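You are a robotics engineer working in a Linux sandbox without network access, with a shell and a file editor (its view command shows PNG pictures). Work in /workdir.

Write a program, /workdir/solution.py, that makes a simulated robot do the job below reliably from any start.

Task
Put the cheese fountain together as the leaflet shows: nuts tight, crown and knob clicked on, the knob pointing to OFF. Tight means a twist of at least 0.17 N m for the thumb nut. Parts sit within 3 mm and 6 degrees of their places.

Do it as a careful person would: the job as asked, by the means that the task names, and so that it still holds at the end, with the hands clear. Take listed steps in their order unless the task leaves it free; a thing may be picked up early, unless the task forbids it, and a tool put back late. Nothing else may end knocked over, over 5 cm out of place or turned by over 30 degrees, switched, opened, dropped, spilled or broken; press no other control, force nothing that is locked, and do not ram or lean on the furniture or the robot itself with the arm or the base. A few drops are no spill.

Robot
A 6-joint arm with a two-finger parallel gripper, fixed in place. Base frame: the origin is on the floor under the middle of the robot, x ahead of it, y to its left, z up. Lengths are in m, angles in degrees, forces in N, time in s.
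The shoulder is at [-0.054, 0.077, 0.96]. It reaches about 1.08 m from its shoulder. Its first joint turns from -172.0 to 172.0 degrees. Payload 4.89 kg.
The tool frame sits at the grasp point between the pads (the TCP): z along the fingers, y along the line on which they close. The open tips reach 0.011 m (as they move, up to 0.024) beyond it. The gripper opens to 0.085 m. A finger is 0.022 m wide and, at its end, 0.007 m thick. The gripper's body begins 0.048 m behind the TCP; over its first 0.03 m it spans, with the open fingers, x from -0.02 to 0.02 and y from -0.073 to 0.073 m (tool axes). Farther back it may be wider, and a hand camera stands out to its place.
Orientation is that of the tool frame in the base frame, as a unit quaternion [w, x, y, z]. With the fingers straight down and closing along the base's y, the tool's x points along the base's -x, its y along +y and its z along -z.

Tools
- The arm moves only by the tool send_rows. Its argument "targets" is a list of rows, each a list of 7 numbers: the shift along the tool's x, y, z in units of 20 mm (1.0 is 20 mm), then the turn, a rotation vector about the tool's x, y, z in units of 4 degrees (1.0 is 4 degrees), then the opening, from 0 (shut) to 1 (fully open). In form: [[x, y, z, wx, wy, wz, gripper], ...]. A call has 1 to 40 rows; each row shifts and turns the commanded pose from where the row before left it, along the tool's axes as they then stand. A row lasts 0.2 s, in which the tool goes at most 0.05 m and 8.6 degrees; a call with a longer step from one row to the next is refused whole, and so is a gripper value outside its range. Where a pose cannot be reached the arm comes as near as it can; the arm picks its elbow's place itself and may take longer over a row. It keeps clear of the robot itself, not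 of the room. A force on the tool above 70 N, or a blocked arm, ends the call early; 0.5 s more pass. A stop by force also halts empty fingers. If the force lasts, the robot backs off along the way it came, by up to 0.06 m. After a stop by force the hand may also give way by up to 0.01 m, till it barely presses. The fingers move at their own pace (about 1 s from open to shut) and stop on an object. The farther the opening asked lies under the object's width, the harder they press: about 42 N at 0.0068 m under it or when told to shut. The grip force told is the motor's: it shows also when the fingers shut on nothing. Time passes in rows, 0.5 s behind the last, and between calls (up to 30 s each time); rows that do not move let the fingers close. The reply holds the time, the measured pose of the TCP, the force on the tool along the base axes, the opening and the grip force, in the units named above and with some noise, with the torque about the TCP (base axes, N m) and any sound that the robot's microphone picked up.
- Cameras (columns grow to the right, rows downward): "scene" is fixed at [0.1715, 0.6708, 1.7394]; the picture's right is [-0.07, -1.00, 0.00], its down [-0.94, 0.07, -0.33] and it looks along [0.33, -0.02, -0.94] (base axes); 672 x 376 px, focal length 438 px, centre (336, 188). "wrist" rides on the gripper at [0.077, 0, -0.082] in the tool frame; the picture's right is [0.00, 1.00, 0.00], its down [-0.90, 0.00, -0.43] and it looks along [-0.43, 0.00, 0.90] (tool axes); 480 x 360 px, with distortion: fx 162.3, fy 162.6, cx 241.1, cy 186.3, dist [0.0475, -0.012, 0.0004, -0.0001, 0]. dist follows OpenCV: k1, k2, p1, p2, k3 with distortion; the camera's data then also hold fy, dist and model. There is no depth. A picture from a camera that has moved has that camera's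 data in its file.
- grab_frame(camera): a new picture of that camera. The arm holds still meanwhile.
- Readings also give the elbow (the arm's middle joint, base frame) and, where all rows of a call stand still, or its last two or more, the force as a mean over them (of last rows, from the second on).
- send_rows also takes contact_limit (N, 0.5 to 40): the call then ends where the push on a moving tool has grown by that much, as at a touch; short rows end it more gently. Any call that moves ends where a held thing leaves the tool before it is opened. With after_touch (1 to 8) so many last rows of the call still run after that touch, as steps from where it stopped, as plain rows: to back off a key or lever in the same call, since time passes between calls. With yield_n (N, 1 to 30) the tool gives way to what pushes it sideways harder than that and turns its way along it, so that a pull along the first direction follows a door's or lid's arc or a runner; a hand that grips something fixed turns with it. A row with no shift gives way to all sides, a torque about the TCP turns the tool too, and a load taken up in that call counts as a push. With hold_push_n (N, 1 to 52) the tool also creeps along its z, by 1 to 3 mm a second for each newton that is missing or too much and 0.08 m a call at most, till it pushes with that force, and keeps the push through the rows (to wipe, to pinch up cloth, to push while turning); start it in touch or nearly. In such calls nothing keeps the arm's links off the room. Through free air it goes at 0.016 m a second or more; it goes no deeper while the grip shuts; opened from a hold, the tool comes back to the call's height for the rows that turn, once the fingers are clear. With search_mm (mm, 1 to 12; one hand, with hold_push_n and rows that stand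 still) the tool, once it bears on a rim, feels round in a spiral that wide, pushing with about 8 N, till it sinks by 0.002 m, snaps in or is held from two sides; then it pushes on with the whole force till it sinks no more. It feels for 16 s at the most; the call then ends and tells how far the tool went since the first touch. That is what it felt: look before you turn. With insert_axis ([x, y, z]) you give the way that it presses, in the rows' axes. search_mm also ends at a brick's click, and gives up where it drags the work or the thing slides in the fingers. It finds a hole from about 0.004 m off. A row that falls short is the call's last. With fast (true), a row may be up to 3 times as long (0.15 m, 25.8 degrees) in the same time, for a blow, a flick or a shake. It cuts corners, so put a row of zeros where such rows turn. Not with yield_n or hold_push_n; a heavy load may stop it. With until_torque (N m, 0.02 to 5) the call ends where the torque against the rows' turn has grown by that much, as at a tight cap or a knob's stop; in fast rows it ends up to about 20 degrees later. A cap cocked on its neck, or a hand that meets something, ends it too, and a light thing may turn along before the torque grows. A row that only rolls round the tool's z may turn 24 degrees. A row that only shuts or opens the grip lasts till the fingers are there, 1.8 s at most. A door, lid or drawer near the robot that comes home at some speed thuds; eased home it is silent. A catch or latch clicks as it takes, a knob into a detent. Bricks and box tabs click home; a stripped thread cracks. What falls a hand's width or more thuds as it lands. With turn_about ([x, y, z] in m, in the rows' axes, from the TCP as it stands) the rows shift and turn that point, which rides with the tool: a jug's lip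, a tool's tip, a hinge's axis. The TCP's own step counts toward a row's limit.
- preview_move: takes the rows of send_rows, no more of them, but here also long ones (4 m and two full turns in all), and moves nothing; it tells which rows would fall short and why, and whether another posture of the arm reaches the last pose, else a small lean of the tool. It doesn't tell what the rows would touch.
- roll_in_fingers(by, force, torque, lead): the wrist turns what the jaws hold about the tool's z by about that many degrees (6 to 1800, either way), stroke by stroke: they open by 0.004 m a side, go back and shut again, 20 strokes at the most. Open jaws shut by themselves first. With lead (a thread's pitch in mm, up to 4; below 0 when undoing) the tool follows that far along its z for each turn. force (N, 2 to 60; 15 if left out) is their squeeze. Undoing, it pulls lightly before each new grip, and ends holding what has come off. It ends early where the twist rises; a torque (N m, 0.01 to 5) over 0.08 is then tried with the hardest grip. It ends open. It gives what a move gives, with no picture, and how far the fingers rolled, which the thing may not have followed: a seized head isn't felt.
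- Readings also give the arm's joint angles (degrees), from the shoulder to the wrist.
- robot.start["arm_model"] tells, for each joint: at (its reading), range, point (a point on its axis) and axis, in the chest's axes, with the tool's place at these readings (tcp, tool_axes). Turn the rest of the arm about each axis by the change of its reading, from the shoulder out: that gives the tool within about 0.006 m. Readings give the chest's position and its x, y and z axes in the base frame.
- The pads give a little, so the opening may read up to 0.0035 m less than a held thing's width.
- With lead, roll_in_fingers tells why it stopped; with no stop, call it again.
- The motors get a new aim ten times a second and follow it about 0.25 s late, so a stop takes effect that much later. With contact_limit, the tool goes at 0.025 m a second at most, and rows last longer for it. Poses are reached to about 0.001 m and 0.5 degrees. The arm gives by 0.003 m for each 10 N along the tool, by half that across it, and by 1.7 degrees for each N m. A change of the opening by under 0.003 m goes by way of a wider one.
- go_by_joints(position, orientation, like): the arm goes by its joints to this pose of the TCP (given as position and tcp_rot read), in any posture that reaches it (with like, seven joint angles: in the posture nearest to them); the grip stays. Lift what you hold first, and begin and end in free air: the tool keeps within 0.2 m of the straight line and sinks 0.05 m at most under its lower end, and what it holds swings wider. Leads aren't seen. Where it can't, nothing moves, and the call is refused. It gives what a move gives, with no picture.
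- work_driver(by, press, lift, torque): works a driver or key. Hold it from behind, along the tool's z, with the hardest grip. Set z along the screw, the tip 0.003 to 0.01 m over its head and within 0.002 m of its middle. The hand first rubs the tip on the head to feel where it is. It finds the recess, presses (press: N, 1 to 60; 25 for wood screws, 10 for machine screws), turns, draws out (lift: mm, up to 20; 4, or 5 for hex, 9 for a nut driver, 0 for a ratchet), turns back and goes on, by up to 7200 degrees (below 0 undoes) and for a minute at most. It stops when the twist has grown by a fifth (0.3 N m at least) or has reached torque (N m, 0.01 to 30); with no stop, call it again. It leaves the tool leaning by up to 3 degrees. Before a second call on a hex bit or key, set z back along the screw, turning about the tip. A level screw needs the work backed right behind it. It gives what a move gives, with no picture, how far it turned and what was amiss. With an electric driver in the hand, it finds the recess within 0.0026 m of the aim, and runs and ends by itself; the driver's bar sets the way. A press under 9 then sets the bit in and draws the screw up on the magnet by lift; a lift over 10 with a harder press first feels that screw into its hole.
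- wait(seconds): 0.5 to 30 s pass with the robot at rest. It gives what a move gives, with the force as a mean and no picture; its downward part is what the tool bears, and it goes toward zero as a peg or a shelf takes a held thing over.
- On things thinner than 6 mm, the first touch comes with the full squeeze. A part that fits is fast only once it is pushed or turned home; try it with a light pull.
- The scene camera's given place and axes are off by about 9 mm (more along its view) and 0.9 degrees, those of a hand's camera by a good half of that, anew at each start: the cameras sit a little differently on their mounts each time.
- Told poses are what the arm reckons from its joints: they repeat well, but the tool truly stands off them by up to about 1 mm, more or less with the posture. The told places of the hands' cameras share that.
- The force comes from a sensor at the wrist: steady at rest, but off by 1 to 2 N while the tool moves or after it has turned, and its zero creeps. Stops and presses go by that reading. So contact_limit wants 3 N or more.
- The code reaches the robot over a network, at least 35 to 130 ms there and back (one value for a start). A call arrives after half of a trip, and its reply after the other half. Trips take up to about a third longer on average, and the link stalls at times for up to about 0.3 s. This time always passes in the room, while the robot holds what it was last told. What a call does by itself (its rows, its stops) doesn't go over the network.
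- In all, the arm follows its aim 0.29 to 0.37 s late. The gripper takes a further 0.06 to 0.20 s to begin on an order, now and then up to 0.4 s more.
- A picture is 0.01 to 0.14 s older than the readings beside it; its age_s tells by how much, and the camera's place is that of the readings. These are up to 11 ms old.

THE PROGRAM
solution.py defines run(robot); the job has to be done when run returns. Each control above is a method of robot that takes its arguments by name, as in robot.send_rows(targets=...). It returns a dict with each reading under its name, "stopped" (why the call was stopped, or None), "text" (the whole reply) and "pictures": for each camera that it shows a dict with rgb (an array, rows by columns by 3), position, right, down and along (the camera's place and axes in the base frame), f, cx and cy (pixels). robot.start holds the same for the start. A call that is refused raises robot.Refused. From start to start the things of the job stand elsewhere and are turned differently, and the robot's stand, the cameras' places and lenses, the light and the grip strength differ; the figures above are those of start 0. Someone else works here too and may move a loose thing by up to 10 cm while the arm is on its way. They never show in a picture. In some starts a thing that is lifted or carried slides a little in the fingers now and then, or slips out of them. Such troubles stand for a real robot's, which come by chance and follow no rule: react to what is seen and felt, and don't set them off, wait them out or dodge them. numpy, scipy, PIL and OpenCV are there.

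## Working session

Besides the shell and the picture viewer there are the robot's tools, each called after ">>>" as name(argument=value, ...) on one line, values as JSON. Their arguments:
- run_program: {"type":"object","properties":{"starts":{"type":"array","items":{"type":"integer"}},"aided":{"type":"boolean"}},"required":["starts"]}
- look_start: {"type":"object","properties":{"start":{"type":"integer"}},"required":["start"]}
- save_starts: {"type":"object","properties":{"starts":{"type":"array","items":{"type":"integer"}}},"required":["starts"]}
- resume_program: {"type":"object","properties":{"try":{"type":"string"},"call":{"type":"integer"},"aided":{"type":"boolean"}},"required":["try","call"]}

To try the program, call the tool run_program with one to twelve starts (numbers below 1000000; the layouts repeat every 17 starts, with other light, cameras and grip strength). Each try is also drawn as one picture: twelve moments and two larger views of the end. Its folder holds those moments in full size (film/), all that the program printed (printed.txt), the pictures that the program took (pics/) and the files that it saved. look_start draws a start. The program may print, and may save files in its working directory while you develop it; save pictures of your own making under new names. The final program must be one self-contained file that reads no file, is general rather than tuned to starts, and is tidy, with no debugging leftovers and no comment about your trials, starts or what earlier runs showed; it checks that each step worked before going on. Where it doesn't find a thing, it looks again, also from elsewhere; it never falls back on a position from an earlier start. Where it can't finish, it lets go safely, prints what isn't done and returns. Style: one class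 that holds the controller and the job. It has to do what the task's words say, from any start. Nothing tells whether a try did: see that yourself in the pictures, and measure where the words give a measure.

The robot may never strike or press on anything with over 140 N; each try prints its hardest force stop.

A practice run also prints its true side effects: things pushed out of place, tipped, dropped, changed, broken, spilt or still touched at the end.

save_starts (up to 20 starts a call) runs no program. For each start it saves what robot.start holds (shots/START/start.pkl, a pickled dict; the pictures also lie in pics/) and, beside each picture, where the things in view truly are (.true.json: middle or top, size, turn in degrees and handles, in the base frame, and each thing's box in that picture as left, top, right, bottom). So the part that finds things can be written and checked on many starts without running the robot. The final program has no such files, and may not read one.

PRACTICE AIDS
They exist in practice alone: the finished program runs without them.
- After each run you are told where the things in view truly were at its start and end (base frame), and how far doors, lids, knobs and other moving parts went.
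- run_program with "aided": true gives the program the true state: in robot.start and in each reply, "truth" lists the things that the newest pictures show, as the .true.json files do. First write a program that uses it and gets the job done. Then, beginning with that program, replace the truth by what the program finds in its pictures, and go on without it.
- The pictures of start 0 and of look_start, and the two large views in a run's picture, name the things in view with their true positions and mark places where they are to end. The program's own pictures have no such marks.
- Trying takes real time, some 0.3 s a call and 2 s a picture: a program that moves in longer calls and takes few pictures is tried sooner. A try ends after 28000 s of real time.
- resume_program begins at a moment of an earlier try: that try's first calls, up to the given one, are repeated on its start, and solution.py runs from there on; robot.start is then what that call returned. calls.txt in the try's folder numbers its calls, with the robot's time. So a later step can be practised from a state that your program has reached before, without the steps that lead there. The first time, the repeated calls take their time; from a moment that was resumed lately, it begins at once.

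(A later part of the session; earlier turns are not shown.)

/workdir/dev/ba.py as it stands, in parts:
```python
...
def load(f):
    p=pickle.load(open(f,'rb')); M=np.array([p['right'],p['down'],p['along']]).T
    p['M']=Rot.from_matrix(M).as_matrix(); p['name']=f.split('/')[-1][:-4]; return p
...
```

```bash
cd /workdir; sed -n 1080,1460p solution.py
```

```text
        if self.held:
            balls = np.vstack([balls, small_balls(carried_by(self.in_hand, shape_of(self.held).skin))])
        return balls

    def others(self, *skip):
        """Shapes and poses of the things that are known."""
        return [(shape_of(name), at) for name, at in self.things.items() if name not in skip]

    def gaps(self, balls, *skip):
        return np.min([gaps(form, at, balls) for form, at in self.others(*skip)], 0)

    def clearance(self, tools, balls, name=None):
        """For each pose, the least distance to anything of the arm and of balls that ride with the tool.

        At a named part, which is left out, the fingers may go beyond the work area.
        """
        balls = np.vstack([part for tool in tools for part in (placed(balls, tool), arm_balls(tool))])
        walls = room_gaps(self.room, balls)
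        if name:
            walls = np.where(balls[:, 3] > 0.008, walls, balls[:, 2] - balls[:, 3] - self.room.place[2] + MM)
        return np.minimum(self.gaps(balls, name), walls).reshape(len(tools), -1).min(1)

    def route(self, goal, balls):
        """Way points of the lowest free way to a pose."""
        start, centre, best = self.aim, self.things["base"].place, None
        at_ends = self.clearance([start, goal], balls) - 0.002
        levels = [0.0, *np.arange(min(start.place[2], goal.place[2]) + 0.02, 1.3, 0.02)]
        for (first, last), level in product(DODGES, levels):
            up, down = way_up(start, centre, first, level), way_up(goal, centre, last, level)[::-1]
            points = up + turn_points(up[-1], down[0]) + down
            path = [at for a, b in zip(points, points[1:]) for at in line_poses(a, b, 0.015, 6)]
            if all(reachable(at, 0.25) for at in path):
                away = np.array([[np.linalg.norm((at.place - end.place)[:2]) for end in (start, goal)] for at in path])
                need, room = np.minimum((at_ends + 0.1 * away).min(1), 0.02), self.clearance(path, balls)
                lack = (need - room).max()
                if lack <= 0:
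                    return points
                if np.all(room > np.minimum(need, 0.003)) and (best is None or lack < best[0] - MM):
                    best = lack, points
        if best is None:
            raise RuntimeError("there is no free way for the hand")
        return best[1]

    def travel(self, goal, opening=None):
        """Takes the hand to a pose by a free way; the fingers narrow before it sets out or widen as it arrives."""
        if opening and opening < self.opening:
            self.set_opening(opening)
        points = self.route(goal, self.balls())
        path = [at for a, b in zip(points, points[1:]) for at in line_poses(a, b, 0.045, 7.5)] + [goal]
        openings = [self.opening] * (len(path) - 2) + [opening or self.opening] * 2
        if not self.send(path, openings):
            raise RuntimeError(f"the hand was stopped on its way ({self.reply['stopped']})")

    def carry(self, goal):
        """Takes a held part to the fountain, low over the table while there is room, where a fall does least harm."""
        start, balls, last = self.aim, self.balls(), None
        level = pose([*goal.place[:2], start.place[2]], goal.axes)
        points = [start, *turn_points(start, level), level]
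        for at in [at for a, b in zip(points, points[1:]) for at in line_poses(a, b, 0.015, 6)]:
            skin = carried_by(joined(at, self.in_hand), shape_of(self.held).skin) - self.things["base"].place
            column = [shifted(at, up * UP) for up in (0.03, 0.06, 0.09, 0.12)]
            if np.hypot(*skin[:, :2].T).min() < BOWL_RADIUS + 0.03 or self.clearance(column, balls).min() < 0.015:
                break
            if reachable(at) and self.clearance([at], balls) > 0.02:
                last = at
        if last and np.linalg.norm(last.place - start.place) > 0.02:
            self.travel(last)
        self.travel(goal)

    # ------------------------------------------------------------ finding things

    def look(self, margin=0.003):
        reply = self.robot.grab_frame(camera="wrist")
        self.listen(reply)
        view = make_view(reply["pictures"]["wrist"], self.correction)
        view.tool = self.tool
        mask_hand(view, self.tool, self.width, margin)
        if self.held:
            view.carried = [(shape_of(self.held), self.part())]
        return view

    def find_base(self, attempt):
        """Finds the bowl with the scene camera, and then with the hand camera how the base is turned."""
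        inward = -0.05 * (attempt % 3) * heading(bearing_of(self.home.place - ARM_AXIS))
        self.glide(pose([*(self.home.place + inward)[:2], SAFE_HEIGHT], self.home.axes))
        view = make_view(self.robot.grab_frame(camera="scene")["pictures"]["scene"])
        bowl = shape(SHAPES["base"].lathes[0])
        found = search(bowl, pose(on_level(view, view.centre, TABLE_HEIGHT)[0]), [view], 0.45, 3)[0]
        if found.score < 0.3:
            raise RuntimeError("it is nowhere to be seen")
        self.room = pose(found.place, turn(bearing_of(found.place - ARM_AXIS) * UP))
        self.glide(within_reach(self.lookouts(attempt)[0]))
        found = fountain_near(SHAPES["base"], self.room, [self.look()], 0.05)
        self.room = pose([*found.place[:2], TABLE_HEIGHT], found.axes)

    def lookouts(self, attempt):
        """Poses from which the hand camera overlooks the table, slightly other ones at each attempt."""
        aside = 0.02 * heading(137 * attempt) * (attempt > 0)
        return [joined(self.room, pose(place + aside, hand_axes(yaw, pitch))) for *place, yaw, pitch in SURVEY]

    def glide(self, goal):
        """Moves straight to a pose high over the table."""
        if not self.slide(goal, 0.045):
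            raise RuntimeError(f"the hand was stopped on its way ({self.reply['stopped']})")

    def survey(self, attempt):
        """Calibrates the hand camera and finds the base and all that stands round it."""
        self.things, self.correction, views = {}, np.zeros(6), []
        if attempt:
            self.glide(within_reach(pose([*self.aim.place[:2], SAFE_HEIGHT], self.aim.axes)))
        self.find_base(attempt)
        for at in self.lookouts(attempt):
            self.glide(at)
            views.append(self.look(0.009))
        self.correction = calibrate(views)
        for view in views:
            correct_view(view, self.correction)
            mask_hand(view, view.tool, self.width, 0.003)
        self.room = self.things["base"] = fountain_near(SHAPES["base"], self.room, views, 0.05)
        self.find_fixtures(views[:7])
        self.find_upright(LOOSE_THINGS, views[:7])
        if not all(name in self.things for name in SEATS):
            self.look_round(ATTEMPTS)

    def look_round(self, attempt, doubtful=None):
        """Measures the fountain and all loose parts anew, and searches for those that are gone or in doubt."""
        views = []
        for at in self.lookouts(attempt)[:7]:
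            self.travel(at, FULL_OPENING)
            views.append(self.look())
        if self.see_fountain(views) < 0.35:
            self.set_base(fountain_near(assembly(self.done), self.things["base"], views, 0.12))
        lost = [name for name in SEATS if name not in self.done
                and (name == doubtful or name not in self.things or not self.confirm(name, views))]
        last_seen = {name: self.things.pop(name, None) for name in lost}
        if "auger" in lost:
            self.find_upright(["auger"], views)
        for name in lost:
            if name not in self.things:
                self.find_stray(name, views, last_seen[name])

    def find_fixtures(self, views):
        """Finds the table's corner, from which the room is reckoned, and the boards behind this kit and the next."""
        at = turned_near(SHAPES["table"], self.room, views, 0.03, range(-7, 8), self.others())
        if at.score > 0.3:
            self.room = at
        for name, left in (("leaflet 1", 0.05), ("leaflet 2", -0.52)):
            at = joined(self.room, pose([0.17, left, 0]))
            at = turned_near(SHAPES["leaflet"], at, views, 0.11, range(-12, 13, 3), self.others())
            if at.score > 0.2:
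                self.things[name] = at

    def standing(self, kind, views, level=0.0):
        """The best matches on the whole table for a thing that stands upright, best first."""
        form, others, found = SHAPES[kind], self.others("rest"), []
        middle = pose(carried_by(self.room, np.array([-0.04, -0.03, level])))
        for at in search(shape(form.lathes[0]), middle, views, 0.42, 12, others[:1]):
            if kind == "tower":
                at = best_turn(form, at, views, range(0, 180, 3), others)
            found.append(fit(form, at, views, (3, 3, 0, 0, 0, 3 * (kind == "tower")), others))
        return sorted(found, key=lambda one: -one.score)

    def find_upright(self, names, views):
        """Finds things that stand upright, apart from those known."""
        for kind in dict.fromkeys(map(kind_of, names)):
            looks, level = ("auger on its rest", REST_HEIGHT) if kind == "auger" else (kind, 0)
            wanted = [name for name in names if kind_of(name) == kind]
            for at in self.standing(looks, views, level):
                at = with_spin(kind, at, views) if wanted else at
                if wanted and self.is_vacant(kind, at) and looks_right(kind, at, views):
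                    self.things[wanted.pop(0)] = at
                    if kind == "auger":
                        self.things["rest"] = shifted(at, -REST_HEIGHT * UP)

    def is_vacant(self, kind, at):
        return all(np.linalg.norm((at.place - other.place)[:2]) > footprint(name) + footprint(kind) - 0.005
                   for name, other in self.things.items()
                   if shape_of(name).lathes and (name, kind) != ("rest", "auger"))

    def find_stray(self, name, views, last_seen):
        """Finds a part however it lies, on the table, in the bowl or over its seat, and checks that from near by."""
        form, others = shape_of(name), self.others()
        loose = self.others("base", *self.done)
        spots = unexplained_spots([without(view, others) for view in views], self.room, form.size)
        views = [without(view, loose) for view in views]
        spots += [at.place for at in self.standing(kind_of(name), views)[:3]]
        if last_seen:
            spots.append(np.r_[middle_of(form, last_seen)[:2], self.room.place[2]])
        if form.size < 0.04:
            spots += [carried_by(self.things["base"], 0.055 * spoke + BOWL_FLOOR * UP) for spoke in spokes(6)]
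        guesses = [lying_near(name, spot, views, others) for spot in spots] + [self.over_seat(name, views)]
        taken = [middle_of(form, at) for other, at in self.things.items() if shape_of(other) is form]
        guesses = sorted((one for one in guesses if one.score > 0.6 * least_score(name)), key=lambda one: -one.score)
        for guess in guesses[:6] + [self.seat_of(name)]:
            middle = middle_of(form, guess)
            level = max(lowest(form, guess), self.room.place[2])
            if all(np.linalg.norm(middle - one) > 0.015 for one in taken):
                taken.append(middle)
                near = [without(view, loose) for view in self.look_closely(name, guess)] or views
                fits = [lying_near(name, np.r_[middle[:2], level], near, others), settled(name, guess, near, others)]
                at = max(fits, key=lambda at: at.score - 20 * max(self.room.place[2] - lowest(form, at), 0))
                if looks_right(kind_of(name), at, near) and lowest(form, at) > self.room.place[2] - 0.005:
                    self.things[name] = with_spin(name, at, near)
                    return

    def over_seat(self, name, views):
        """The best match for a part that has come to rest on its way down to its seat."""
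        aside = np.arange(-0.012, 0.013, 0.003)
        shifts = np.array(box(aside, aside, np.arange(0, SEATS[name].entry + 0.004, 0.003)))
        leans = [np.zeros(3), *12 * spokes(6), *25 * spokes(12)]
        poses = [joined(self.seat_of(name), pose(np.zeros(3), turn(lean))) for lean in leans]
        return best_placing(name, poses, shifts, views, self.others())

    def look_closely(self, name, at):
        """Pictures of a part from three sides, as near as there is room for."""
        self.things[name], views = at, []
        middle, balls = middle_of(shape_of(name), at), hand_balls(FULL_OPENING)
        try:
            for yaw in bearing_of(middle - ARM_AXIS) + np.array([-110, 0, 100]):
                low = pose(middle + shape_of(name).size * UP - 0.015 * heading(yaw), hand_axes(yaw, 8))
                tools = [within_reach(shifted(low, up * UP)) for up in np.arange(0.04, 0.3, 0.02)]
                free = [tool for tool in tools if reachable(tool) and self.clearance([tool], balls) > 0.03]
                if free:
                    self.travel(free[0])
                    views.append(self.look())
        finally:
            del self.things[name]
        return views

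    def confirm(self, name, views):
        """Measures a loose part anew and tells whether it is still there."""
        at, looks, others = self.things[name], kind_of(name), self.others(name)
        if name == "auger" and "rest" in self.things and np.linalg.norm(at.place - self.things["rest"].place) < 0.015:
            looks, others = "auger on its rest", self.others(name, "rest")
        lean = 2 * (tilt_of(at) > UPRIGHT)
        slack = (3, 3, 0.3 + lean, lean, lean, 3 * (name == "tower"))
        at = with_spin(name, fit(SHAPES[looks], at, views, slack, others), views)
        seen = at.score > 0.75 * least_score(name)
        if seen:
            self.things[name] = at
        return seen

    # ------------------------------------------------------------ measuring

    def see_held(self, view):
        """Measures how the part sits in the fingers, and whether it has slid or swung in them."""
        form, first, spin = shape_of(self.held), self.part(), float(len(shape_of(self.held).lines) > 0)
        about = pose(carried_by(self.tool, self.hold.pads), turn(yaw_of(self.tool) * UP))
        steady = fit(form, first, [view], (0.5, 0.3, 0.5, 0.3, 1.5, spin), about=about)
        shifts, guesses = grid(0.015, 0.0015)[:, [0, 2, 1]] @ about.axes.T, []
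        for angle in np.linspace(-36, 36, 13 if form.size < 0.05 else 37):
            at = swung(first, angle * self.tool.axes[:, 1], about.place)
            scores = sweep(form, at, [view], shifts, 1.0) - oddness(shifts, angle) / 2
            guesses.append((scores.max(), shifted(at, shifts[scores.argmax()])))
        steady.score += 0.05
        fits = [steady]
        for _, at in sorted(guesses, key=lambda guess: -guess[0])[:4]:
            at = fit(form, at, [view], (1, 0.3, 2, 0.3, 2, spin), about=about)
            shift = joined(at, seen_from(first, about)).place - about.place
            at.score -= oddness(shift, tilt_of(seen_from(first, at)))
            fits.append(at)
        self.in_hand = seen_from(self.tool, best_of(fits))

    def see_fountain(self, views):
        """Measures the base anew, with all that is on it, and tells how well it matches."""
        at = fit(assembly(self.done), self.things["base"], views, (1.5, 1.5, 0.1, 0, 0, 0.7),
                 self.others("base", *self.done))
        if at.score > FAINT:
            self.set_base(at)
        return at.score

    def set_base(self, at):
        self.things["base"] = at
        self.things.update({name: self.seat_of(name) for name in self.done})

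    def seat_of(self, name):
        return joined(self.things["base"], pose(SEATS[name].offset))

    def see_work(self, name, views):
        """Adds a picture and measures the held part and its seat, going by the tower for those that sit round it."""
        views.append(self.look())
        self.see_held(views[-1])
        seen = self.see_fountain(views) > FAINT
        if seen and "tier" in name:
            old = self.things["tower"]
            new = fit(SHAPES["tower"], old, views, (0.5, 0.5, 0, 0, 0, 0), self.others("tower"))
            self.set_base(shifted(self.things["base"], new.place - old.place))
        return seen

    # ------------------------------------------------------------ picking up and putting down

    def part(self):
        return joined(self.tool, self.in_hand)

    def tool_at(self, at):
        """The tool's pose that puts the held part at a pose."""
        return joined(at, seen_from(self.in_hand, pose(np.zeros(3))))

    def merit(self, name, tool, one, back=None):
        """How well a pose of the tool suits a hold on a part, and the way back from it; -inf where there is no room."""
        path = [joined(tool, pose(share * (one.back if back is None else back))) for share in np.linspace(0, 1, 4)]
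        if not (reachable(path[0]) and reachable(path[-1])):
            return -np.inf
        room = self.clearance(path, np.vstack([hand_balls(one.opening), hand_balls(one.width)]), name).min() / MM
        aside = abs(wrap(yaw_of(tool) - bearing_of(tool.place - ARM_AXIS)))
        failures = sum(np.linalg.norm(tool.place - at.place) < 0.035 and abs(wrap(yaw_of(tool) - yaw_of(at))) < 20
                       for at in self.failed)
        return min(room - 8, 0) + min(room - 20, 0) / 6 - (aside / 60) ** 2 - 3 * failures if room > 2 else -np.inf

    def holds(self, name, at, rise):
        """The merit of each hold (yaw against the part, pitch) on an upright part that there is room for."""
        merits = {}
        for yaw, (rank, pitch) in product(range(0, 360, 6), enumerate(GRIPS[kind_of(name)].pitches)):
            one = hold(name, yaw, pitch)
            merits[yaw, pitch] = self.merit(name, joined(at, one), one, rise * one.axes[2]) - rank
        return {key: merit for key, merit in merits.items() if merit > -np.inf}

    def plan_grasp(self, name):
        """The best hold, if any, and by how much the part must be turned on the table before it suits its seat."""
        at = self.things[name]
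        here = self.holds(name, at, GRIPS[kind_of(name)].rise) if tilt_of(at) < UPRIGHT else {}
        plans = [(merit, key, 0) for key, merit in here.items()]
        if name in PERIODS and here:
            there, period = self.holds(name, self.seat_of(name), SEATS[name].entry + APPROACH), PERIODS[name]

            def onward(spin):
                return [(merit + there[turned, pitch], (yaw, pitch), 0) for (yaw, pitch), merit in here.items()
                        for turned in range((yaw - spin) % period, 360, period) if (turned, pitch) in there]

            plans, balls = onward(0), small_balls(SHAPES[name].skin)
            for spin in range(-120, 121, 12):
                after = onward(spin)
                if after and self.gaps(placed(balls, spun(at, spin)), name).min() > 0.006:
                    plans += [(merit + here[(yaw + spin) % 360, pitch] + max(after)[0] - 1, (yaw, pitch), spin)
                              for (yaw, pitch), merit in here.items() if ((yaw + spin) % 360, pitch) in here]
        if not plans:
            return None, 0
        _, key, spin = max(plans)
        return hold(name, *key), spin

    def free_spots(self, name):
        """The places on the table round the fountain that have most room."""
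        spots = carried_by(self.room, np.array(box(np.arange(-0.17, 0.1, 0.02), np.arange(-0.28, 0.25, 0.02), [0])))
        room, best = self.gaps(small_balls(spots + 0.02 * UP), name), []
        for _ in range(6):
            best.append(spots[room.argmax()])
            room[np.linalg.norm(spots - best[-1], axis=1) < 0.07] = -1
        return best

    def plan_setting_down(self, name, one, least):
        """A free place for a part in a hold, as near to upright as the hand can get it; None if there is none."""
        form, spots = shape_of(name), self.free_spots(name)
        for tilt in range(least, least + 16, 5):
            plans = []
            for spot, yaw in product(spots, range(0, 360, 20)):
                at = resting(form, turn(yaw * UP) @ leaning(one, tilt), spot + RELEASE_HEIGHT * UP)
                room = self.gaps(small_balls(carried_by(at, form.skin)), name).min()
                if room > 0.015:
                    plans.append((self.merit(name, joined(at, one), one) + 100 * min(room, 0.06), at))
            merit, at = max(plans, key=lambda plan: plan[0], default=(-np.inf, None))
            if merit > -np.inf:
                return at
        return None

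    def plan_righting(self, name):
        """A hold on a part that has fallen over or is hemmed in, in which it can be set down more nearly upright."""
        at, plans = self.things[name], []
        level = bearing_of(at.axes[2])
        for pinch in pinch_holds(name):
            least, balls = least_tilt(name, pinch), hand_balls(pinch.opening)
            for yaw in range(0, 360, 12) if least < max(tilt_of(at) - 45, 1) else ():
                one = moved_hold(pinch, swung(pinch, (level + yaw) * UP, np.zeros(3)))
                tool = joined(at, one)
                if tilt_of(tool) > 110 and (placed(balls, tool)[:, 2] - balls[:, 3]).min() > self.room.place[2]:
                    awkward = least / 3 + abs(one.pads[0]) / 0.007 + ((180 - tilt_of(tool)) / 40) ** 2
                    plans.append((self.merit(name, tool, one) - awkward - ((180 - tilt_of(one)) / 60) ** 2, least, one))
        for merit, least, one in sorted(plans, key=lambda plan: -plan[0])[:25]:
            if merit > -np.inf and self.plan_setting_down(name, one, least):
                return one
        raise RuntimeError("the hand has no room to take it")
```

```bash
cd /workdir; sed -n 1460,1783p solution.py
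```

```text
    def fetch(self, name):
        """Picks a part up in a hold that also suits its seat, setting it down anew first where that is needed."""
        for attempt in range(5):
            if name not in self.things:
                raise RuntimeError("it is nowhere to be seen")
            one, spin = self.plan_grasp(name)
            if one:
                self.pick(name, one)
                if not spin:
                    return
                self.put_down(spun(self.stood, spin))
            else:
                self.pick(name, self.plan_righting(name))
                self.set_aside()
                self.stand_back()
                self.look_round(attempt, name)
        raise RuntimeError("no hold on it suits its seat")

    def pick(self, name, one):
        """Grips and lifts a part. A pose in which that fails is kept in mind, so that another is tried next."""
        views, axes, pads = [], joined(self.things[name], one).axes, carried_by(one, one.pads)

        def goal():
            return pose(carried_by(self.things[name], pads) - axes @ one.pads, axes)

        def check():
            views.append(self.look())
            in_sight = len(edges_in_view(shape_of(name), self.things[name], views[-1], self.others(name))[0]) > 50
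            if in_sight and not (self.confirm(name, views[-1:]) and self.confirm(name, views)):
                raise RuntimeError("it is not where it was")

        self.failed.append(goal())
        self.travel(joined(goal(), pose(one.back)), one.opening)
        check()
        if not self.slide(goal(), contact_limit=4):
            short = (self.tool.place - goal().place) @ axes @ unit(one.back)
            if short > 0.003:
                raise RuntimeError("the hand met something near it")
            pads += one.axes @ unit(one.back) * (short + MM)
        check()
        if np.linalg.norm(goal().place - self.tool.place) > MM:
            self.slide(shifted(self.aim, goal().place - self.tool.place))
        self.set_opening(one.width + 0.004, 0)
        if abs(self.width - one.width) > 0.004:
            self.set_opening(one.opening)
            raise RuntimeError("the fingers missed it")
        self.held, self.hold, self.stood = name, one, self.things.pop(name)
        self.in_hand = seen_from(self.tool, self.stood)
        self.in_hand.place[1] -= carried_by(self.in_hand, pads)[1]
        if not self.slide(shifted(self.aim, LIFT * UP), contact_limit=10):
            self.slide(self.tool_at(self.stood), contact_limit=15)
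            self.let_go()
            raise RuntimeError("it is held fast")
        self.failed.pop()
        self.see_held(self.look())

    def put_down(self, at):
        self.travel(self.tool_at(shifted(at, LIFT * UP)))
        self.see_held(self.look())
        if self.slide(self.tool_at(shifted(at, 0.006 * UP)), contact_limit=5):
            self.sink(0.016)
        self.let_go()

    def set_aside(self):
        """Puts the held part down at a free place, as near to upright as may be."""
        one = moved_hold(self.hold, seen_from(self.part(), self.tool))
        self.put_down(self.plan_setting_down(self.held, one, least_tilt(self.held, one)) or self.stood)

    def let_go(self):
        """Opens the fingers and takes the hand back off the part."""
        width = self.width
        self.things[self.held], self.held = self.part(), None
        self.set_opening(width + self.hold.opening - self.hold.width)
        if self.width < width + 0.004:
            raise RuntimeError("the fingers do not come off it")
        self.slide(joined(self.aim, pose(self.hold.back)))

    # ------------------------------------------------------------ fitting

    def seat_merit(self, name, spin):
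        tool = self.tool_at(spun(self.seat_of(name), spin))
        return self.merit(name, tool, self.hold, (SEATS[name].entry + APPROACH / 2) * tool.axes[2])

    def bring(self, name):
        """Carries the held part to just over the mouth of its seat."""
        where, views = SEATS[name], []
        spin = max(range(0, 360, PERIODS.get(name, 6)), key=lambda spin: self.seat_merit(name, spin))

        def over(height):
            if self.seat_merit(name, spin) == -np.inf:
                raise RuntimeError("the hand has no room at its seat")
            return self.tool_at(spun(shifted(self.seat_of(name), height * UP), spin))

        self.carry(over(where.entry + APPROACH))
        if not self.see_work(name, views) and name != "tower":  # the tower's plate hides the bowl from up there
            raise RuntimeError("the fountain is not where it was")
        self.slide(over(where.entry + 0.005), contact_limit=5)
        if where.entry > where.mouth:
            self.slide(over(where.mouth + 0.005), contact_limit=5)
        if not self.see_work(name, views):
            raise RuntimeError("the fountain is not where it was")
        self.slide(over(where.mouth + 0.003), contact_limit=5)
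        self.hold.back = GRIPS[kind_of(name)].rise * self.aim.axes[2]

    def centre_on(self, place):
        for _ in range(2):
            miss = (place - self.part().place) * [1, 1, 0]
            if np.abs(miss).max() < 0.6 * MM:
                break
            self.send([shifted(self.aim, 0.8 * np.clip(miss, -0.01, 0.01) * (np.abs(miss) > 0.6 * MM))])

    def sink(self, depth, limit=4):
        count = int(np.ceil(depth / 0.002))
        return self.send([shifted(self.aim, -depth * (k + 1) / count * UP) for k in range(count)], contact_limit=limit)

    def insert(self, name):
        """Lowers the held part onto its seat, feeling round for the way in where it catches."""
        goal = self.seat_of(name).place + THREAD_LENGTH * UP * (kind_of(name) == "nut")
        offsets = [radius * MM * heading(yaw + yaw_of(self.tool))
                   for radius, step in ((0, 360), (1.1, 90), (2.2, 60)) for yaw in range(0, 360, step)]
        self.fitted = False
        for offset in offsets:
            self.centre_on(goal + offset)
            for push in (6, 8, 11, 14):
                before = self.part().place[2] - goal[2]
                inside = before < SEATS[name].mouth / 2
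                self.sink(max(before, 0) + 0.006, push if inside else 6)
                height = self.part().place[2] - goal[2]
                if name not in SNAP_FITS:
                    self.fitted = height < 0.0025
                if self.fitted:
                    return
                if height < -0.003:
                    raise RuntimeError("it went past its seat")
                if before - height < 0.5 * MM and not inside:
                    break
                self.send([self.tool])
            self.send([shifted(self.tool, 0.002 * UP)])
            self.see_held(self.look())
            if tilt_of(self.part()) > UPRIGHT:
                break
        raise RuntimeError("it does not go onto its seat")

    def see_seated(self, name):
        """Measures a part that has just been let go on its seat."""
        views = [self.look()]
        at = fit(shape_of(name), self.things[name], views, (1, 1, 1, 1, 1, name == "tower"), self.others(name))
        if at.score < (0.12 if name == "auger" else 0.25):
            raise RuntimeError("it is not seen on its seat")
        self.things[name] = with_spin(name, at, views)

    def is_seated(self, name):
        """Whether a part was felt or heard to go home, and is seen at its place."""
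        if not self.fitted or name not in self.things:
            return False
        at = seen_from(self.seat_of(name), self.things[name])
        return (np.linalg.norm(at.place[:2]) < 0.003 and tilt_of(at) < 4
                and -0.004 < at.place[2] < 0.003 + THREAD_LENGTH * (kind_of(name) == "nut")
                and abs(wrap(yaw_of(at), PERIODS.get(name, 1))) < 4.5)

    # ------------------------------------------------------------ the nuts

    def round_nut(self, name, yaw):
        """The tool's pose that holds a nut on its stud, at a yaw against the base."""
        return joined(pose(self.things[name].place, self.things["base"].axes), hold(name, yaw, NUT_PITCH))

    def stroke_range(self, name):
        """The highest and the lowest yaw between which the hand can turn round a nut on its stud."""
        balls, free = hand_balls(GRIPS["nut"].opening), []
        down = self.seat_of(name).place - self.things[name].place
        for yaw in bearing_of(-SEATS[name].offset) + np.arange(-90, 91, 3):
            tool = shifted(self.round_nut(name, yaw), down)
            if reachable(shifted(tool, 0.01 * UP)) and self.clearance([tool], balls[balls[:, 2] < 0.005], name) > 0.004:
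                free.append(yaw)
        longest = max(np.split(free, np.flatnonzero(np.diff(free) > 4) + 1), key=len)
        if len(longest) < 10:
            raise RuntimeError("the hand has no room to turn it")
        return longest[-1], longest[0]

    def yaw_on_base(self):
        return yaw_of(seen_from(self.things["base"], self.aim))

    def arc(self, name, last, step=8):
        """Poses of the hand on its way round a nut to a yaw."""
        change = wrap(last - self.yaw_on_base())
        count = max(1, int(np.ceil(abs(change) / step)))
        pace = np.r_[0.5, np.ones(count - 1), 0.5]
        return [self.round_nut(name, last - (1 - share) * change) for share in np.cumsum(pace) / count]

    def regrip(self, name, yaw, opening):
        path = [self.aim, *self.arc(name, yaw)]
        if not self.send(path + path[-1:] * 2, [NUT_FREE] * (len(path) + 1) + [opening]):
            raise RuntimeError("the hand was stopped on its way round it")
        if abs(self.width - GRIPS["nut"].width) > 0.0022:
            raise RuntimeError("the fingers missed it")

    def see_nut(self, name):
        """Measures a nut on its stud; its distance from the camera is taken from the fountain, which shows it better.

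        A small sideways change is not followed, or the strokes would walk the base over the table.
        """
        self.set_opening(GRIPS["nut"].opening)
        views = [self.look()]
        self.see_fountain(views)
        at = pose([*self.seat_of(name).place[:2], self.things[name].place[2]], turn(yaw_of(self.tool) * UP))
        at = fit(SHAPES["nut"], at, views, (0.1, 1.5, 0.7, 0, 0, 0), self.others(name))
        if at.score < 0.15:
            raise RuntimeError("it is not seen on its stud")
        self.things[name] = drawn_toward(pose([*self.things[name].place[:2], at.place[2]]), at, 2 * MM, 0)

    def run_down(self, name, high, low):
        """Turns a nut down to the tower's plate, with a grip so light that the fingers slip there."""
        thread = min(self.things[name].place[2] - self.seat_of(name).place[2], THREAD_LENGTH)
        gain = (high - low) / 360 * THREAD_LEAD
        for stroke in range(int(np.ceil(thread / gain)), 0, -1):
            self.regrip(name, high, NUT_LIGHT)
            self.send(self.arc(name, low), until_torque=TWISTS[0])
            self.things[name] = shifted(self.things[name], -gain * UP)
            if stroke % 3 == 1:
                self.see_nut(name)

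    def draw_tight(self, name, high, low):
        """Turns a nut on in slow, firm strokes; tells whether two in a row met the twist asked for at once.

        A stop late in a stroke does not count, since the sensor's zero drifts as the hand turns.
        After a stop, the next stroke takes the nut's eight sides as the jaws last held them.
        """
        stops, start = 0, low + 54
        for twist in TWISTS:
            self.regrip(name, min(high, start), 0)
            first = self.yaw_on_base()
            self.send(self.arc(name, low, 4), until_torque=twist)
            last, stopped = self.yaw_on_base(), "torque" in (self.reply["stopped"] or "")
            stops = stops + 1 if stopped and wrap(first - last) < 14 else 0
            start = low + (16 + (last - low - 16) % 45 if stopped else 54)
            self.see_nut(name)
            if stops == 2:
                return True
        return False

    def screw_down(self, name):
        high, low = self.stroke_range(name)
        one = hold(name, 0, NUT_PITCH)
        merit, entry = max((self.merit(name, self.round_nut(name, yaw), one, 0.025 * one.axes[2]), yaw)
                           for yaw in np.arange(low, high, 6))
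        if merit == -np.inf:
            raise RuntimeError("the hand has no room to get at it")
        self.travel(shifted(self.round_nut(name, entry), 0.025 * UP), one.opening)
        self.see_nut(name)
        if not self.slide(self.round_nut(name, entry), contact_limit=4):
            self.failed.append(self.tool)
            raise RuntimeError("the hand met something near it")
        self.run_down(name, high, low)
        tight = self.draw_tight(name, high, low)
        self.send(self.arc(name, entry))
        self.slide(shifted(self.aim, 0.025 * UP))
        self.see_nut(name)
        if not tight or self.things[name].place[2] > self.seat_of(name).place[2] + 0.003:
            raise RuntimeError("it does not draw tight on the plate")

    # ------------------------------------------------------------ the whole

    def stand_back(self):
        """Puts a held part back on the table, and takes the hand up off the work."""
        if not self.held:
            self.set_opening(max(self.opening, self.width + 0.008))
            self.slide(within_reach(shifted(self.aim, 0.05 * UP)), contact_limit=15)
            return
        self.see_held(self.look())
        if tilt_of(self.stood) < UPRIGHT and self.stood.place[2] < self.room.place[2] + 2 * REST_HEIGHT:
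            self.put_down(self.stood)
        else:
            self.set_aside()

    def mount(self, name, attempt):
        """Does one step of the leaflet; after any trouble it looks round first."""
        if attempt:
            self.stand_back()
            self.look_round(attempt, None if self.is_seated(name) else name)
        if not self.is_seated(name):
            self.fetch(name)
            self.bring(name)
            self.insert(name)
            self.let_go()
            self.see_seated(name)
        if not self.is_seated(name):
            raise RuntimeError("it does not sit right")
        if kind_of(name) == "nut":
            self.screw_down(name)
        self.done.append(name)
        self.fitted = False

    def leave(self, attempt):
        """Takes the hand clear of everything; a part that cannot be put back is lowered until it rests."""
        if self.held and attempt:
            self.sink(lowest(shape_of(self.held), self.part()) - self.room.place[2] + 0.005)
            self.let_go()
        self.stand_back()
        if self.things:
            self.travel(self.lookouts(attempt)[0], FULL_OPENING)

    def persist(self, name, step):
        """Tries a step until it works, and tells whether it did."""
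        for attempt in range(ATTEMPTS):
            try:
                step(attempt)
                return True
            except (RuntimeError, ValueError, self.robot.Refused) as trouble:
                print(f"{name}: {trouble}")
        return False

    def build(self):
        if self.persist("base", self.survey):
            for name in SEATS:
                if not self.persist(name, partial(self.mount, name)):
                    break
        self.persist("hand", self.leave)
        missing = [name for name in SEATS if name not in self.done]
        print("Not done: " + ", ".join(missing) if missing else "The fountain is together.")


def run(robot):
    FountainBuilder(robot).build()
```

```bash
cd /workdir; tail -n 110 runs/031_start318/calls.txt | cut -c1-170; ls runs/031_start318/pics | tail -n 60 | tr '\n' ' '
```

```text
363 917.7 s grab_frame
364 920.4 s send_rows
365 920.5 s grab_frame
366 922.3 s send_rows
367 925.0 s send_rows
368 925.1 s grab_frame
369 927.2 s send_rows
370 931.4 s send_rows
371 931.5 s grab_frame
372 933.6 s send_rows
373 933.7 s grab_frame
374 935.3 s send_rows
375 936.2 s send_rows
376 938.9 s send_rows
377 939.9 s send_rows
378 941.5 s send_rows
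379 942.4 s send_rows
380 944.2 s send_rows
381 945.1 s send_rows
382 947.0 s send_rows
383 947.9 s send_rows
384 948.9 s send_rows
385 948.9 s grab_frame
386 950.1 s send_rows
387 951.0 s send_rows
388 952.5 s send_rows
389 953.4 s send_rows
390 954.9 s send_rows
391 955.8 s send_rows
392 957.5 s send_rows
393 958.5 s send_rows
394 960.4 s send_rows
395 961.4 s send_rows
396 962.3 s send_rows
397 962.4 s grab_frame
398 964.0 s send_rows
399 965.0 s send_rows
400 966.5 s send_rows
401 967.5 s send_rows
402 969.2 s send_rows
403 970.1 s send_rows
404 972.0 s send_rows
405 973.0 s send_rows
406 973.9 s send_rows
407 974.0 s grab_frame
408 974.2 s grab_frame
409 979.3 s send_rows
410 979.4 s grab_frame
411 982.0 s send_rows
412 983.7 s send_rows
413 985.3 s send_rows
414 987.6 s send_rows
415 990.7 s send_rows
416 990.8 s grab_frame
417 993.2 s send_rows
418 993.2 s grab_frame
419 995.6 s send_rows
420 995.6 s grab_frame
421 999.4 s send_rows
422 999.5 s grab_frame
423 1002.2 s send_rows
424 1002.3 s grab_frame
425 1005.3 s send_rows
426 1005.3 s grab_frame
427 1007.9 s send_rows
428 1008.0 s grab_frame
429 1045.9 s send_rows
430 1046.0 s grab_frame
431 1050.4 s send_rows
432 1050.4 s grab_frame
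433 1054.6 s send_rows
434 1054.7 s grab_frame
435 1057.7 s send_rows
436 1061.9 s send_rows
437 1062.0 s grab_frame
438 1064.8 s send_rows
439 1064.8 s grab_frame
440 1066.5 s send_rows
441 1069.2 s send_rows
442 1069.2 s grab_frame
443 1071.3 s send_rows
444 1075.5 s send_rows
445 1075.6 s grab_frame
446 1077.6 s send_rows
447 1077.7 s grab_frame
448 1079.2 s send_rows
449 1082.8 s send_rows
450 1084.0 s send_rows
451 1086.3 s send_rows
452 1086.4 s grab_frame
453 1092.2 s send_rows
454 1092.3 s grab_frame
455 1095.1 s send_rows
456 1095.2 s grab_frame
457 1096.8 s send_rows
458 1099.6 s send_rows
459 1099.7 s grab_frame
460 1101.8 s send_rows
461 1106.2 s send_rows
462 1106.2 s grab_frame
463 1108.3 s send_rows
464 1108.4 s grab_frame
465 1110.0 s send_rows
466 1112.6 s send_rows
467 1113.9 s send_rows
468 1116.2 s send_rows
469 1116.4 s grab_frame
470 1117.6 s send_rows
471 1120.7 s send_rows
472 1123.0 s send_rows
416_wrist.json 416_wrist.png 419_wrist.json 419_wrist.png 421_wrist.json 421_wrist.png 434_wrist.json 434_wrist.png 446_wrist.json 446_wrist.png 456_wrist.json 456_wrist.png 457_wrist.json 457_wrist.png 459_wrist.json 459_wrist.png 466_wrist.json 466_wrist.png 468_wrist.json 468_wrist.png 470_wrist.json 470_wrist.png 472_wrist.json 472_wrist.png 474_wrist.json 474_wrist.png 476_wrist.json 476_wrist.png 478_wrist.json 478_wrist.png 481_wrist.json 481_wrist.png 483_wrist.json 483_wrist.png 485_wrist.json 485_wrist.png 488_wrist.json 488_wrist.png 490_wrist.json 490_wrist.png 493_wrist.json 493_wrist.png 496_wrist.json 496_wrist.png 498_wrist.json 498_wrist.png 503_wrist.json 503_wrist.png 505_wrist.json 505_wrist.png 507_wrist.json 507_wrist.png 510_wrist.json 510_wrist.png 514_wrist.json 514_wrist.png 516_wrist.json 516_wrist.png 521_wrist.json 521_wrist.png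 
```

```bash
cd /workdir; python3 - <<'E'
import re,glob,cv2,numpy as np,json
calls=[l.split() for l in open('runs/031_start318/calls.txt')]
g=[int(c[0]) for c in calls if c[3]=='grab_frame']
pics=sorted(glob.glob('runs/031_start318/pics/*.png'))
print(len(g),len(pics),pics[:4])
pics=pics[-len(g):]
m=dict(zip(g,pics))
sel=[363,365,368,371,373,385,397,407,410,445,447,452]
tiles=[]
for c in sel:
    im=cv2.imread(m[c]); j=json.load(open(m[c].replace('.png','.json')))
    print(c,m[c],j.get('position'))
    t=cv2.resize(im[150:310,160:320],None,fx=2,fy=2,interpolation=cv2.INTER_CUBIC)
    cv2.putText(t,str(c),(4,20),0,0.7,(0,255,0),2); tiles.append(t)
cv2.imwrite('/tmp/b318.png',np.vstack([np.hstack(tiles[i:i+4]) for i in (0,4,8)]))
E
```

```text
129 131 ['runs/031_start318/pics/000_scene.png', 'runs/031_start318/pics/000_wrist.png', 'runs/031_start318/pics/002_scene.png', 'runs/031_start318/pics/004_wrist.png']
363 runs/031_start318/pics/411_wrist.png [0.6407, 0.4293, 0.8749]
365 runs/031_start318/pics/413_wrist.png [0.6402, 0.4279, 0.8351]
368 runs/031_start318/pics/416_wrist.png [0.64, 0.428, 0.8748]
371 runs/031_start318/pics/419_wrist.png [0.4478, 0.5886, 1.1018]
373 runs/031_start318/pics/421_wrist.png [0.4479, 0.5887, 1.0911]
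385 runs/031_start318/pics/434_wrist.png [0.446, 0.5869, 1.0757]
397 runs/031_start318/pics/446_wrist.png [0.4462, 0.5872, 1.0737]
407 runs/031_start318/pics/456_wrist.png [0.4433, 0.5854, 1.0713]
410 runs/031_start318/pics/459_wrist.png [0.6458, 0.4327, 0.8864]
445 runs/031_start318/pics/496_wrist.png [0.4784, 0.5538, 1.0999]
447 runs/031_start318/pics/498_wrist.png [0.4781, 0.5538, 1.0897]
452 runs/031_start318/pics/503_wrist.png [0.4781, 0.5539, 1.1065]
```

View /tmp/b318.png

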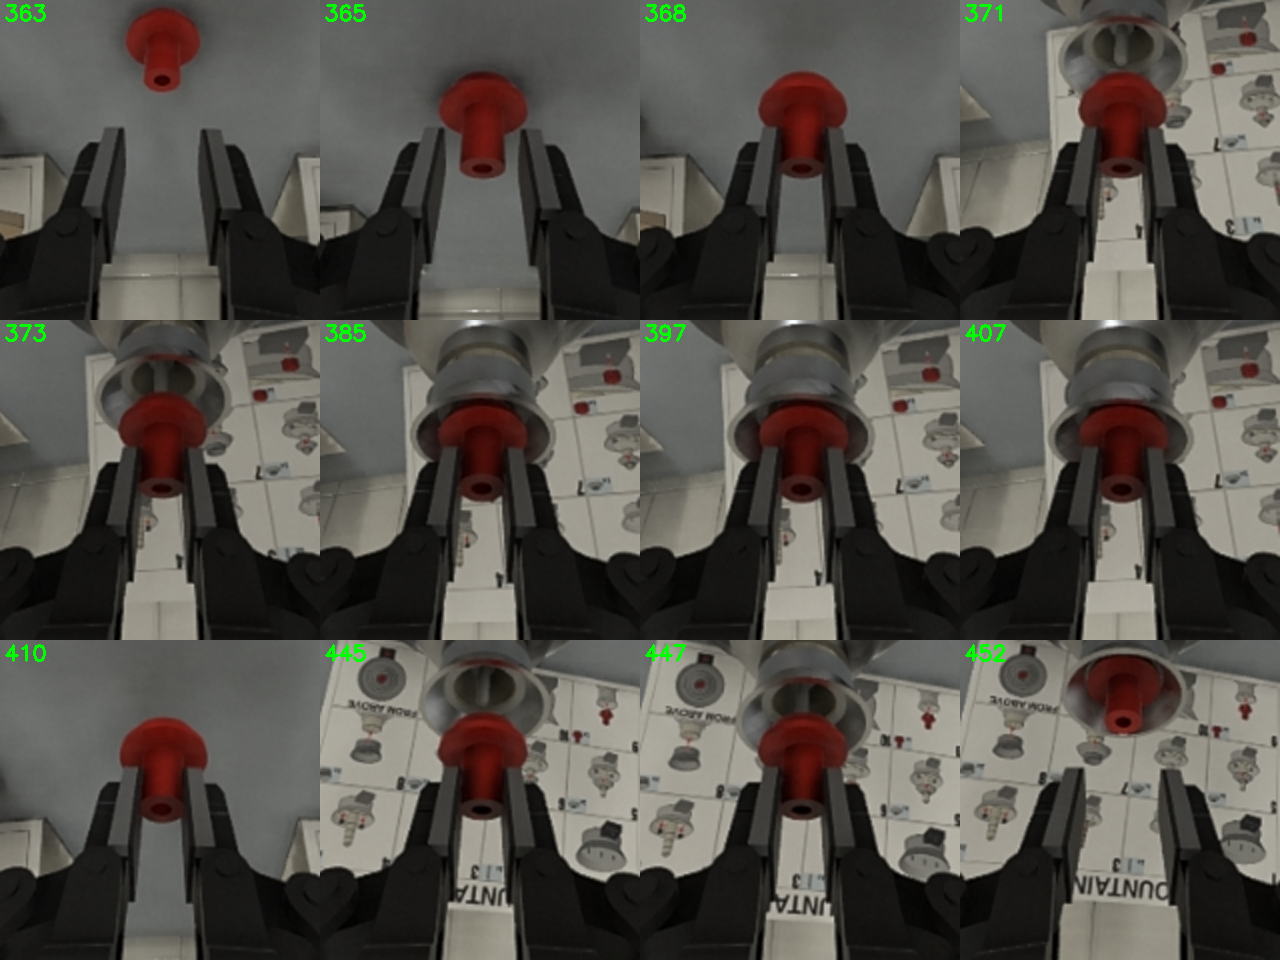

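>>> run_program(starts=[1003,2041,3147,4253,5359,6465])

```text
start 1003: the program ran to its end; ended at 1003 s after 442 calls; force stops 0; side effects: none; picture: runs/032_start1003/film.png
truly, at the start (base frame, m): fountain base middle [0.465, 0.741, 0.789], turned -45.0 degrees; auger middle [0.667, 0.576, 0.839], turned -48.0 degrees; fountain tower middle [0.698, 0.658, 0.824], turned -42.0 degrees; large fountain tier middle [0.387, 0.94, 0.758], turned -45.0 degrees; medium fountain tier middle [0.265, 0.866, 0.756], turned -44.0 degrees; small fountain tier middle [0.279, 0.708, 0.755], turned -46.0 degrees; auger bearing middle [0.584, 0.477, 0.757], turned 8.0 degrees; thumb nut middle [0.494, 0.497, 0.751], turned 20.0 degrees; thumb nut middle [0.494, 0.563, 0.751], turned 146.0 degrees; fountain crown middle [0.583, 0.628, 0.753], turned -60.0 degrees; heat knob middle [0.383, 0.575, 0.749], turned -103.0 degrees
truly, at the end (base frame, m): fountain base middle [0.464, 0.741, 0.789], turned -45.0 degrees; fountain tower middle [0.482, 0.759, 0.894], turned -45.0 degrees; large fountain tier middle [0.482, 0.759, 0.869], turned -8.0 degrees; medium fountain tier middle [0.482, 0.759, 0.909], turned -53.0 degrees; small fountain tier middle [0.482, 0.759, 0.944], turned -45.0 degrees; auger bearing middle [0.482, 0.759, 0.99], turned 53.0 degrees; fountain crown middle [0.482, 0.759, 0.981], turned -69.0 degrees; heat knob middle [0.389, 0.664, 0.789], turned -45.0 degrees; auger rest middle [0.667, 0.576, 0.754], turned -48.0 degrees
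The fountain is together.

start 2041: the program ran to its end; ended at 1089 s after 452 calls; force stops 0; side effects: none; picture: runs/032_start2041/film.png
truly, at the start (base frame, m): fountain base middle [0.465, 0.67, 0.789], turned -45.0 degrees; auger middle [0.676, 0.517, 0.839], turned -76.0 degrees; fountain tower middle [0.747, 0.656, 0.824], turned 21.0 degrees; large fountain tier middle [0.361, 0.852, 0.758], turned -133.0 degrees; medium fountain tier middle [0.199, 0.75, 0.756], turned -63.0 degrees; small fountain tier middle [0.275, 0.631, 0.755], turned -50.0 degrees; auger bearing middle [0.607, 0.434, 0.757], turned 99.0 degrees; thumb nut middle [0.513, 0.396, 0.751], turned -112.0 degrees; thumb nut middle [0.383, 0.481, 0.751], turned -3.0 degrees; fountain crown middle [0.544, 0.508, 0.753], turned -41.0 degrees; heat knob middle [0.339, 0.562, 0.749], turned -136.0 degrees; mini oven temperature dial middle [-0.026, 0.934, 1.166], turned to 0.0 degrees (shut 0.0, open 270.0); mini oven timer dial middle [-0.026, 0.934, 1.03], turned to 0.0 degrees (shut 0.0, open 270.0)
truly, at the end (base frame, m): fountain base middle [0.462, 0.671, 0.789], turned -44.0 degrees; fountain tower middle [0.48, 0.688, 0.894], turned -45.0 degrees; large fountain tier middle [0.48, 0.688, 0.868], turned -105.0 degrees; medium fountain tier middle [0.48, 0.688, 0.909], turned -84.0 degrees; small fountain tier middle [0.48, 0.688, 0.944], turned -65.0 degrees; auger bearing middle [0.479, 0.688, 0.99], turned 124.0 degrees; fountain crown middle [0.48, 0.688, 0.981], turned -32.0 degrees; heat knob middle [0.387, 0.594, 0.789], turned -44.0 degrees; auger rest middle [0.676, 0.517, 0.754], turned -76.0 degrees
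truly, parts that move: mini oven temperature dial turns from 0 (shut) to 270 (open) degrees: 0 at the start, 0 to 0 on the way, 0 at the end; mini oven timer dial turns from 0 (shut) to 270 (open) degrees: 0 at the start, 0 to 0 on the way, 0 at the end
large tier: it slipped out of the fingers
bearing: it slipped out of the fingers
The fountain is together.

start 3147: the program ran to its end; ended at 1011 s after 423 calls; force stops 0; side effects: none; picture: runs/032_start3147/film.png
truly, at the start (base frame, m): fountain base middle [0.471, 0.757, 0.789], turned -43.0 degrees; auger middle [0.636, 0.573, 0.839], turned -40.0 degrees; fountain tower middle [0.752, 0.69, 0.824], turned -145.0 degrees; large fountain tier middle [0.365, 0.956, 0.758], turned -39.0 degrees; medium fountain tier middle [0.212, 0.817, 0.756], turned -51.0 degrees; small fountain tier middle [0.28, 0.711, 0.755], turned -45.0 degrees; auger bearing middle [0.561, 0.538, 0.757], turned 129.0 degrees; thumb nut middle [0.613, 0.483, 0.751], turned 42.0 degrees; thumb nut middle [0.506, 0.505, 0.751], turned 162.0 degrees; fountain crown middle [0.589, 0.634, 0.753], turned 134.0 degrees; heat knob middle [0.443, 0.493, 0.749], turned -14.0 degrees
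truly, at the end (base frame, m): fountain base middle [0.469, 0.757, 0.789], turned -43.0 degrees; fountain tower middle [0.485, 0.776, 0.894], turned 136.0 degrees; large fountain tier middle [0.485, 0.776, 0.868], turned -10.0 degrees; medium fountain tier middle [0.485, 0.776, 0.908], turned -70.0 degrees; small fountain tier middle [0.485, 0.776, 0.944], turned -59.0 degrees; auger bearing middle [0.486, 0.776, 0.99], turned 133.0 degrees; fountain crown middle [0.485, 0.776, 0.981], turned 133.0 degrees; heat knob middle [0.396, 0.679, 0.789], turned -43.0 degrees; auger rest middle [0.636, 0.573, 0.754], turned -40.0 degrees
The fountain is together.

start 4253: the program ran to its end; ended at 1000 s after 421 calls; force stops 0; side effects: none; picture: runs/032_start4253/film.png
truly, at the start (base frame, m): fountain base middle [0.465, 0.741, 0.789], turned -45.0 degrees; auger middle [0.648, 0.67, 0.839], turned -71.0 degrees; fountain tower middle [0.784, 0.756, 0.824], turned -145.0 degrees; large fountain tier middle [0.369, 0.939, 0.758], turned -45.0 degrees; medium fountain tier middle [0.224, 0.852, 0.756], turned -66.0 degrees; small fountain tier middle [0.285, 0.701, 0.755], turned -46.0 degrees; auger bearing middle [0.476, 0.523, 0.757], turned 81.0 degrees; thumb nut middle [0.622, 0.498, 0.751], turned 57.0 degrees; thumb nut middle [0.335, 0.582, 0.751], turned -83.0 degrees; fountain crown middle [0.59, 0.6, 0.753], turned -48.0 degrees; heat knob middle [0.556, 0.489, 0.749], turned 14.0 degrees; hot dip cup middle [0.6, 0.38, 0.774], turned 5.0 degrees; tasting spoon middle [0.704, 0.308, 0.793], turned -45.0 degrees; tasting spoon middle [0.731, 0.281, 0.793], turned -45.0 degrees; mild dip cup middle [0.665, 0.438, 0.774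], turned 105.0 degrees; tasting spoon middle [0.757, 0.254, 0.793], turned -45.0 degrees
truly, at the end (base frame, m): fountain base middle [0.464, 0.74, 0.789], turned -44.0 degrees; fountain tower middle [0.48, 0.758, 0.894], turned 135.0 degrees; large fountain tier middle [0.48, 0.758, 0.868], turned -12.0 degrees; medium fountain tier middle [0.48, 0.758, 0.908], turned -80.0 degrees; small fountain tier middle [0.48, 0.758, 0.944], turned -31.0 degrees; auger bearing middle [0.481, 0.758, 0.99], turned 78.0 degrees; fountain crown middle [0.48, 0.758, 0.981], turned -33.0 degrees; heat knob middle [0.389, 0.663, 0.789], turned -43.0 degrees; auger rest middle [0.648, 0.67, 0.754], turned -71.0 degrees; fountain leaflet middle [0.608, 0.959, 0.873], turned -46.0 degrees
truly, parts that move: mini oven timer dial turns from 0 (shut) to 270 (open) degrees: 0 at the start, 0 to 0 on the way, 0 at the end; mini oven temperature dial turns from 0 (shut) to 270 (open) degrees: 0 at the start, 0 to 0 on the way, 0 at the end
The fountain is together.

start 5359: the program ran to its end; ended at 1060 s after 450 calls; force stops 0; side effects: none; picture: runs/032_start5359/film.png
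truly, at the start (base frame, m): fountain base middle [0.465, 0.741, 0.789], turned -45.0 degrees; auger middle [0.557, 0.481, 0.839], turned -84.0 degrees; fountain tower middle [0.731, 0.685, 0.824], turned -51.0 degrees; large fountain tier middle [0.384, 0.944, 0.758], turned -52.0 degrees; medium fountain tier middle [0.228, 0.828, 0.756], turned -36.0 degrees; small fountain tier middle [0.28, 0.711, 0.755], turned -45.0 degrees; auger bearing middle [0.385, 0.577, 0.757], turned -98.0 degrees; thumb nut middle [0.257, 0.632, 0.751], turned -136.0 degrees; thumb nut middle [0.415, 0.513, 0.751], turned -67.0 degrees; fountain crown middle [0.637, 0.632, 0.753], turned -99.0 degrees; heat knob middle [0.325, 0.608, 0.749], turned -28.0 degrees
truly, at the end (base frame, m): fountain base middle [0.46, 0.741, 0.789], turned -47.0 degrees; fountain tower middle [0.479, 0.759, 0.894], turned -47.0 degrees; large fountain tier middle [0.479, 0.759, 0.868], turned -15.0 degrees; medium fountain tier middle [0.479, 0.759, 0.909], turned -53.0 degrees; small fountain tier middle [0.479, 0.759, 0.944], turned -38.0 degrees; auger bearing middle [0.48, 0.76, 0.99], turned -109.0 degrees; fountain crown middle [0.479, 0.759, 0.981], turned -85.0 degrees; heat knob middle [0.382, 0.668, 0.789], turned -47.0 degrees; auger rest middle [0.557, 0.481, 0.754], turned -84.0 degrees
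truly, parts that move: mini oven timer dial turns from 0 (shut) to 270 (open) degrees: 0 at the start, 0 to 0 on the way, 0 at the end; mini oven temperature dial turns from 0 (shut) to 270 (open) degrees: 0 at the start, 0 to 0 on the way, 0 at the end
The fountain is together.

start 6465: the program ran to its end; ended at 919 s after 388 calls; force stops 0; side effects: none; picture: runs/032_start6465/film.png
truly, at the start (base frame, m): fountain base middle [0.43, 0.64, 0.789], turned -44.0 degrees; auger middle [0.641, 0.482, 0.839], turned -46.0 degrees; fountain tower middle [0.774, 0.631, 0.824], turned 70.0 degrees; large fountain tier middle [0.331, 0.835, 0.758], turned -45.0 degrees; medium fountain tier middle [0.135, 0.677, 0.756], turned 43.0 degrees; small fountain tier middle [0.244, 0.605, 0.755], turned -45.0 degrees; auger bearing middle [0.558, 0.411, 0.757], turned 126.0 degrees; thumb nut middle [0.364, 0.444, 0.751], turned -11.0 degrees; thumb nut middle [0.611, 0.578, 0.751], turned 146.0 degrees; fountain crown middle [0.522, 0.502, 0.753], turned -27.0 degrees; heat knob middle [0.472, 0.3, 0.749], turned -40.0 degrees
truly, at the end (base frame, m): fountain base middle [0.43, 0.641, 0.789], turned -44.0 degrees; fountain tower middle [0.447, 0.659, 0.894], turned 136.0 degrees; large fountain tier middle [0.447, 0.659, 0.868], turned -17.0 degrees; medium fountain tier middle [0.447, 0.659, 0.908], turned 18.0 degrees; small fountain tier middle [0.447, 0.659, 0.944], turned -53.0 degrees; auger bearing middle [0.447, 0.659, 0.99], turned 148.0 degrees; fountain crown middle [0.447, 0.659, 0.981], turned -17.0 degrees; heat knob middle [0.355, 0.563, 0.789], turned -43.0 degrees; fountain leaflet middle [0.557, 0.874, 0.873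], turned -45.0 degrees; auger rest middle [0.641, 0.482, 0.754], turned -46.0 degrees
truly, parts that move: mini oven timer dial turns from 0 (shut) to 270 (open) degrees: 0 at the start, 0 to 0 on the way, 0 at the end; mini oven temperature dial turns from 0 (shut) to 270 (open) degrees: 0 at the start, 0 to 0 on the way, 0 at the end
base: it is nowhere to be seen
The fountain is together.
```

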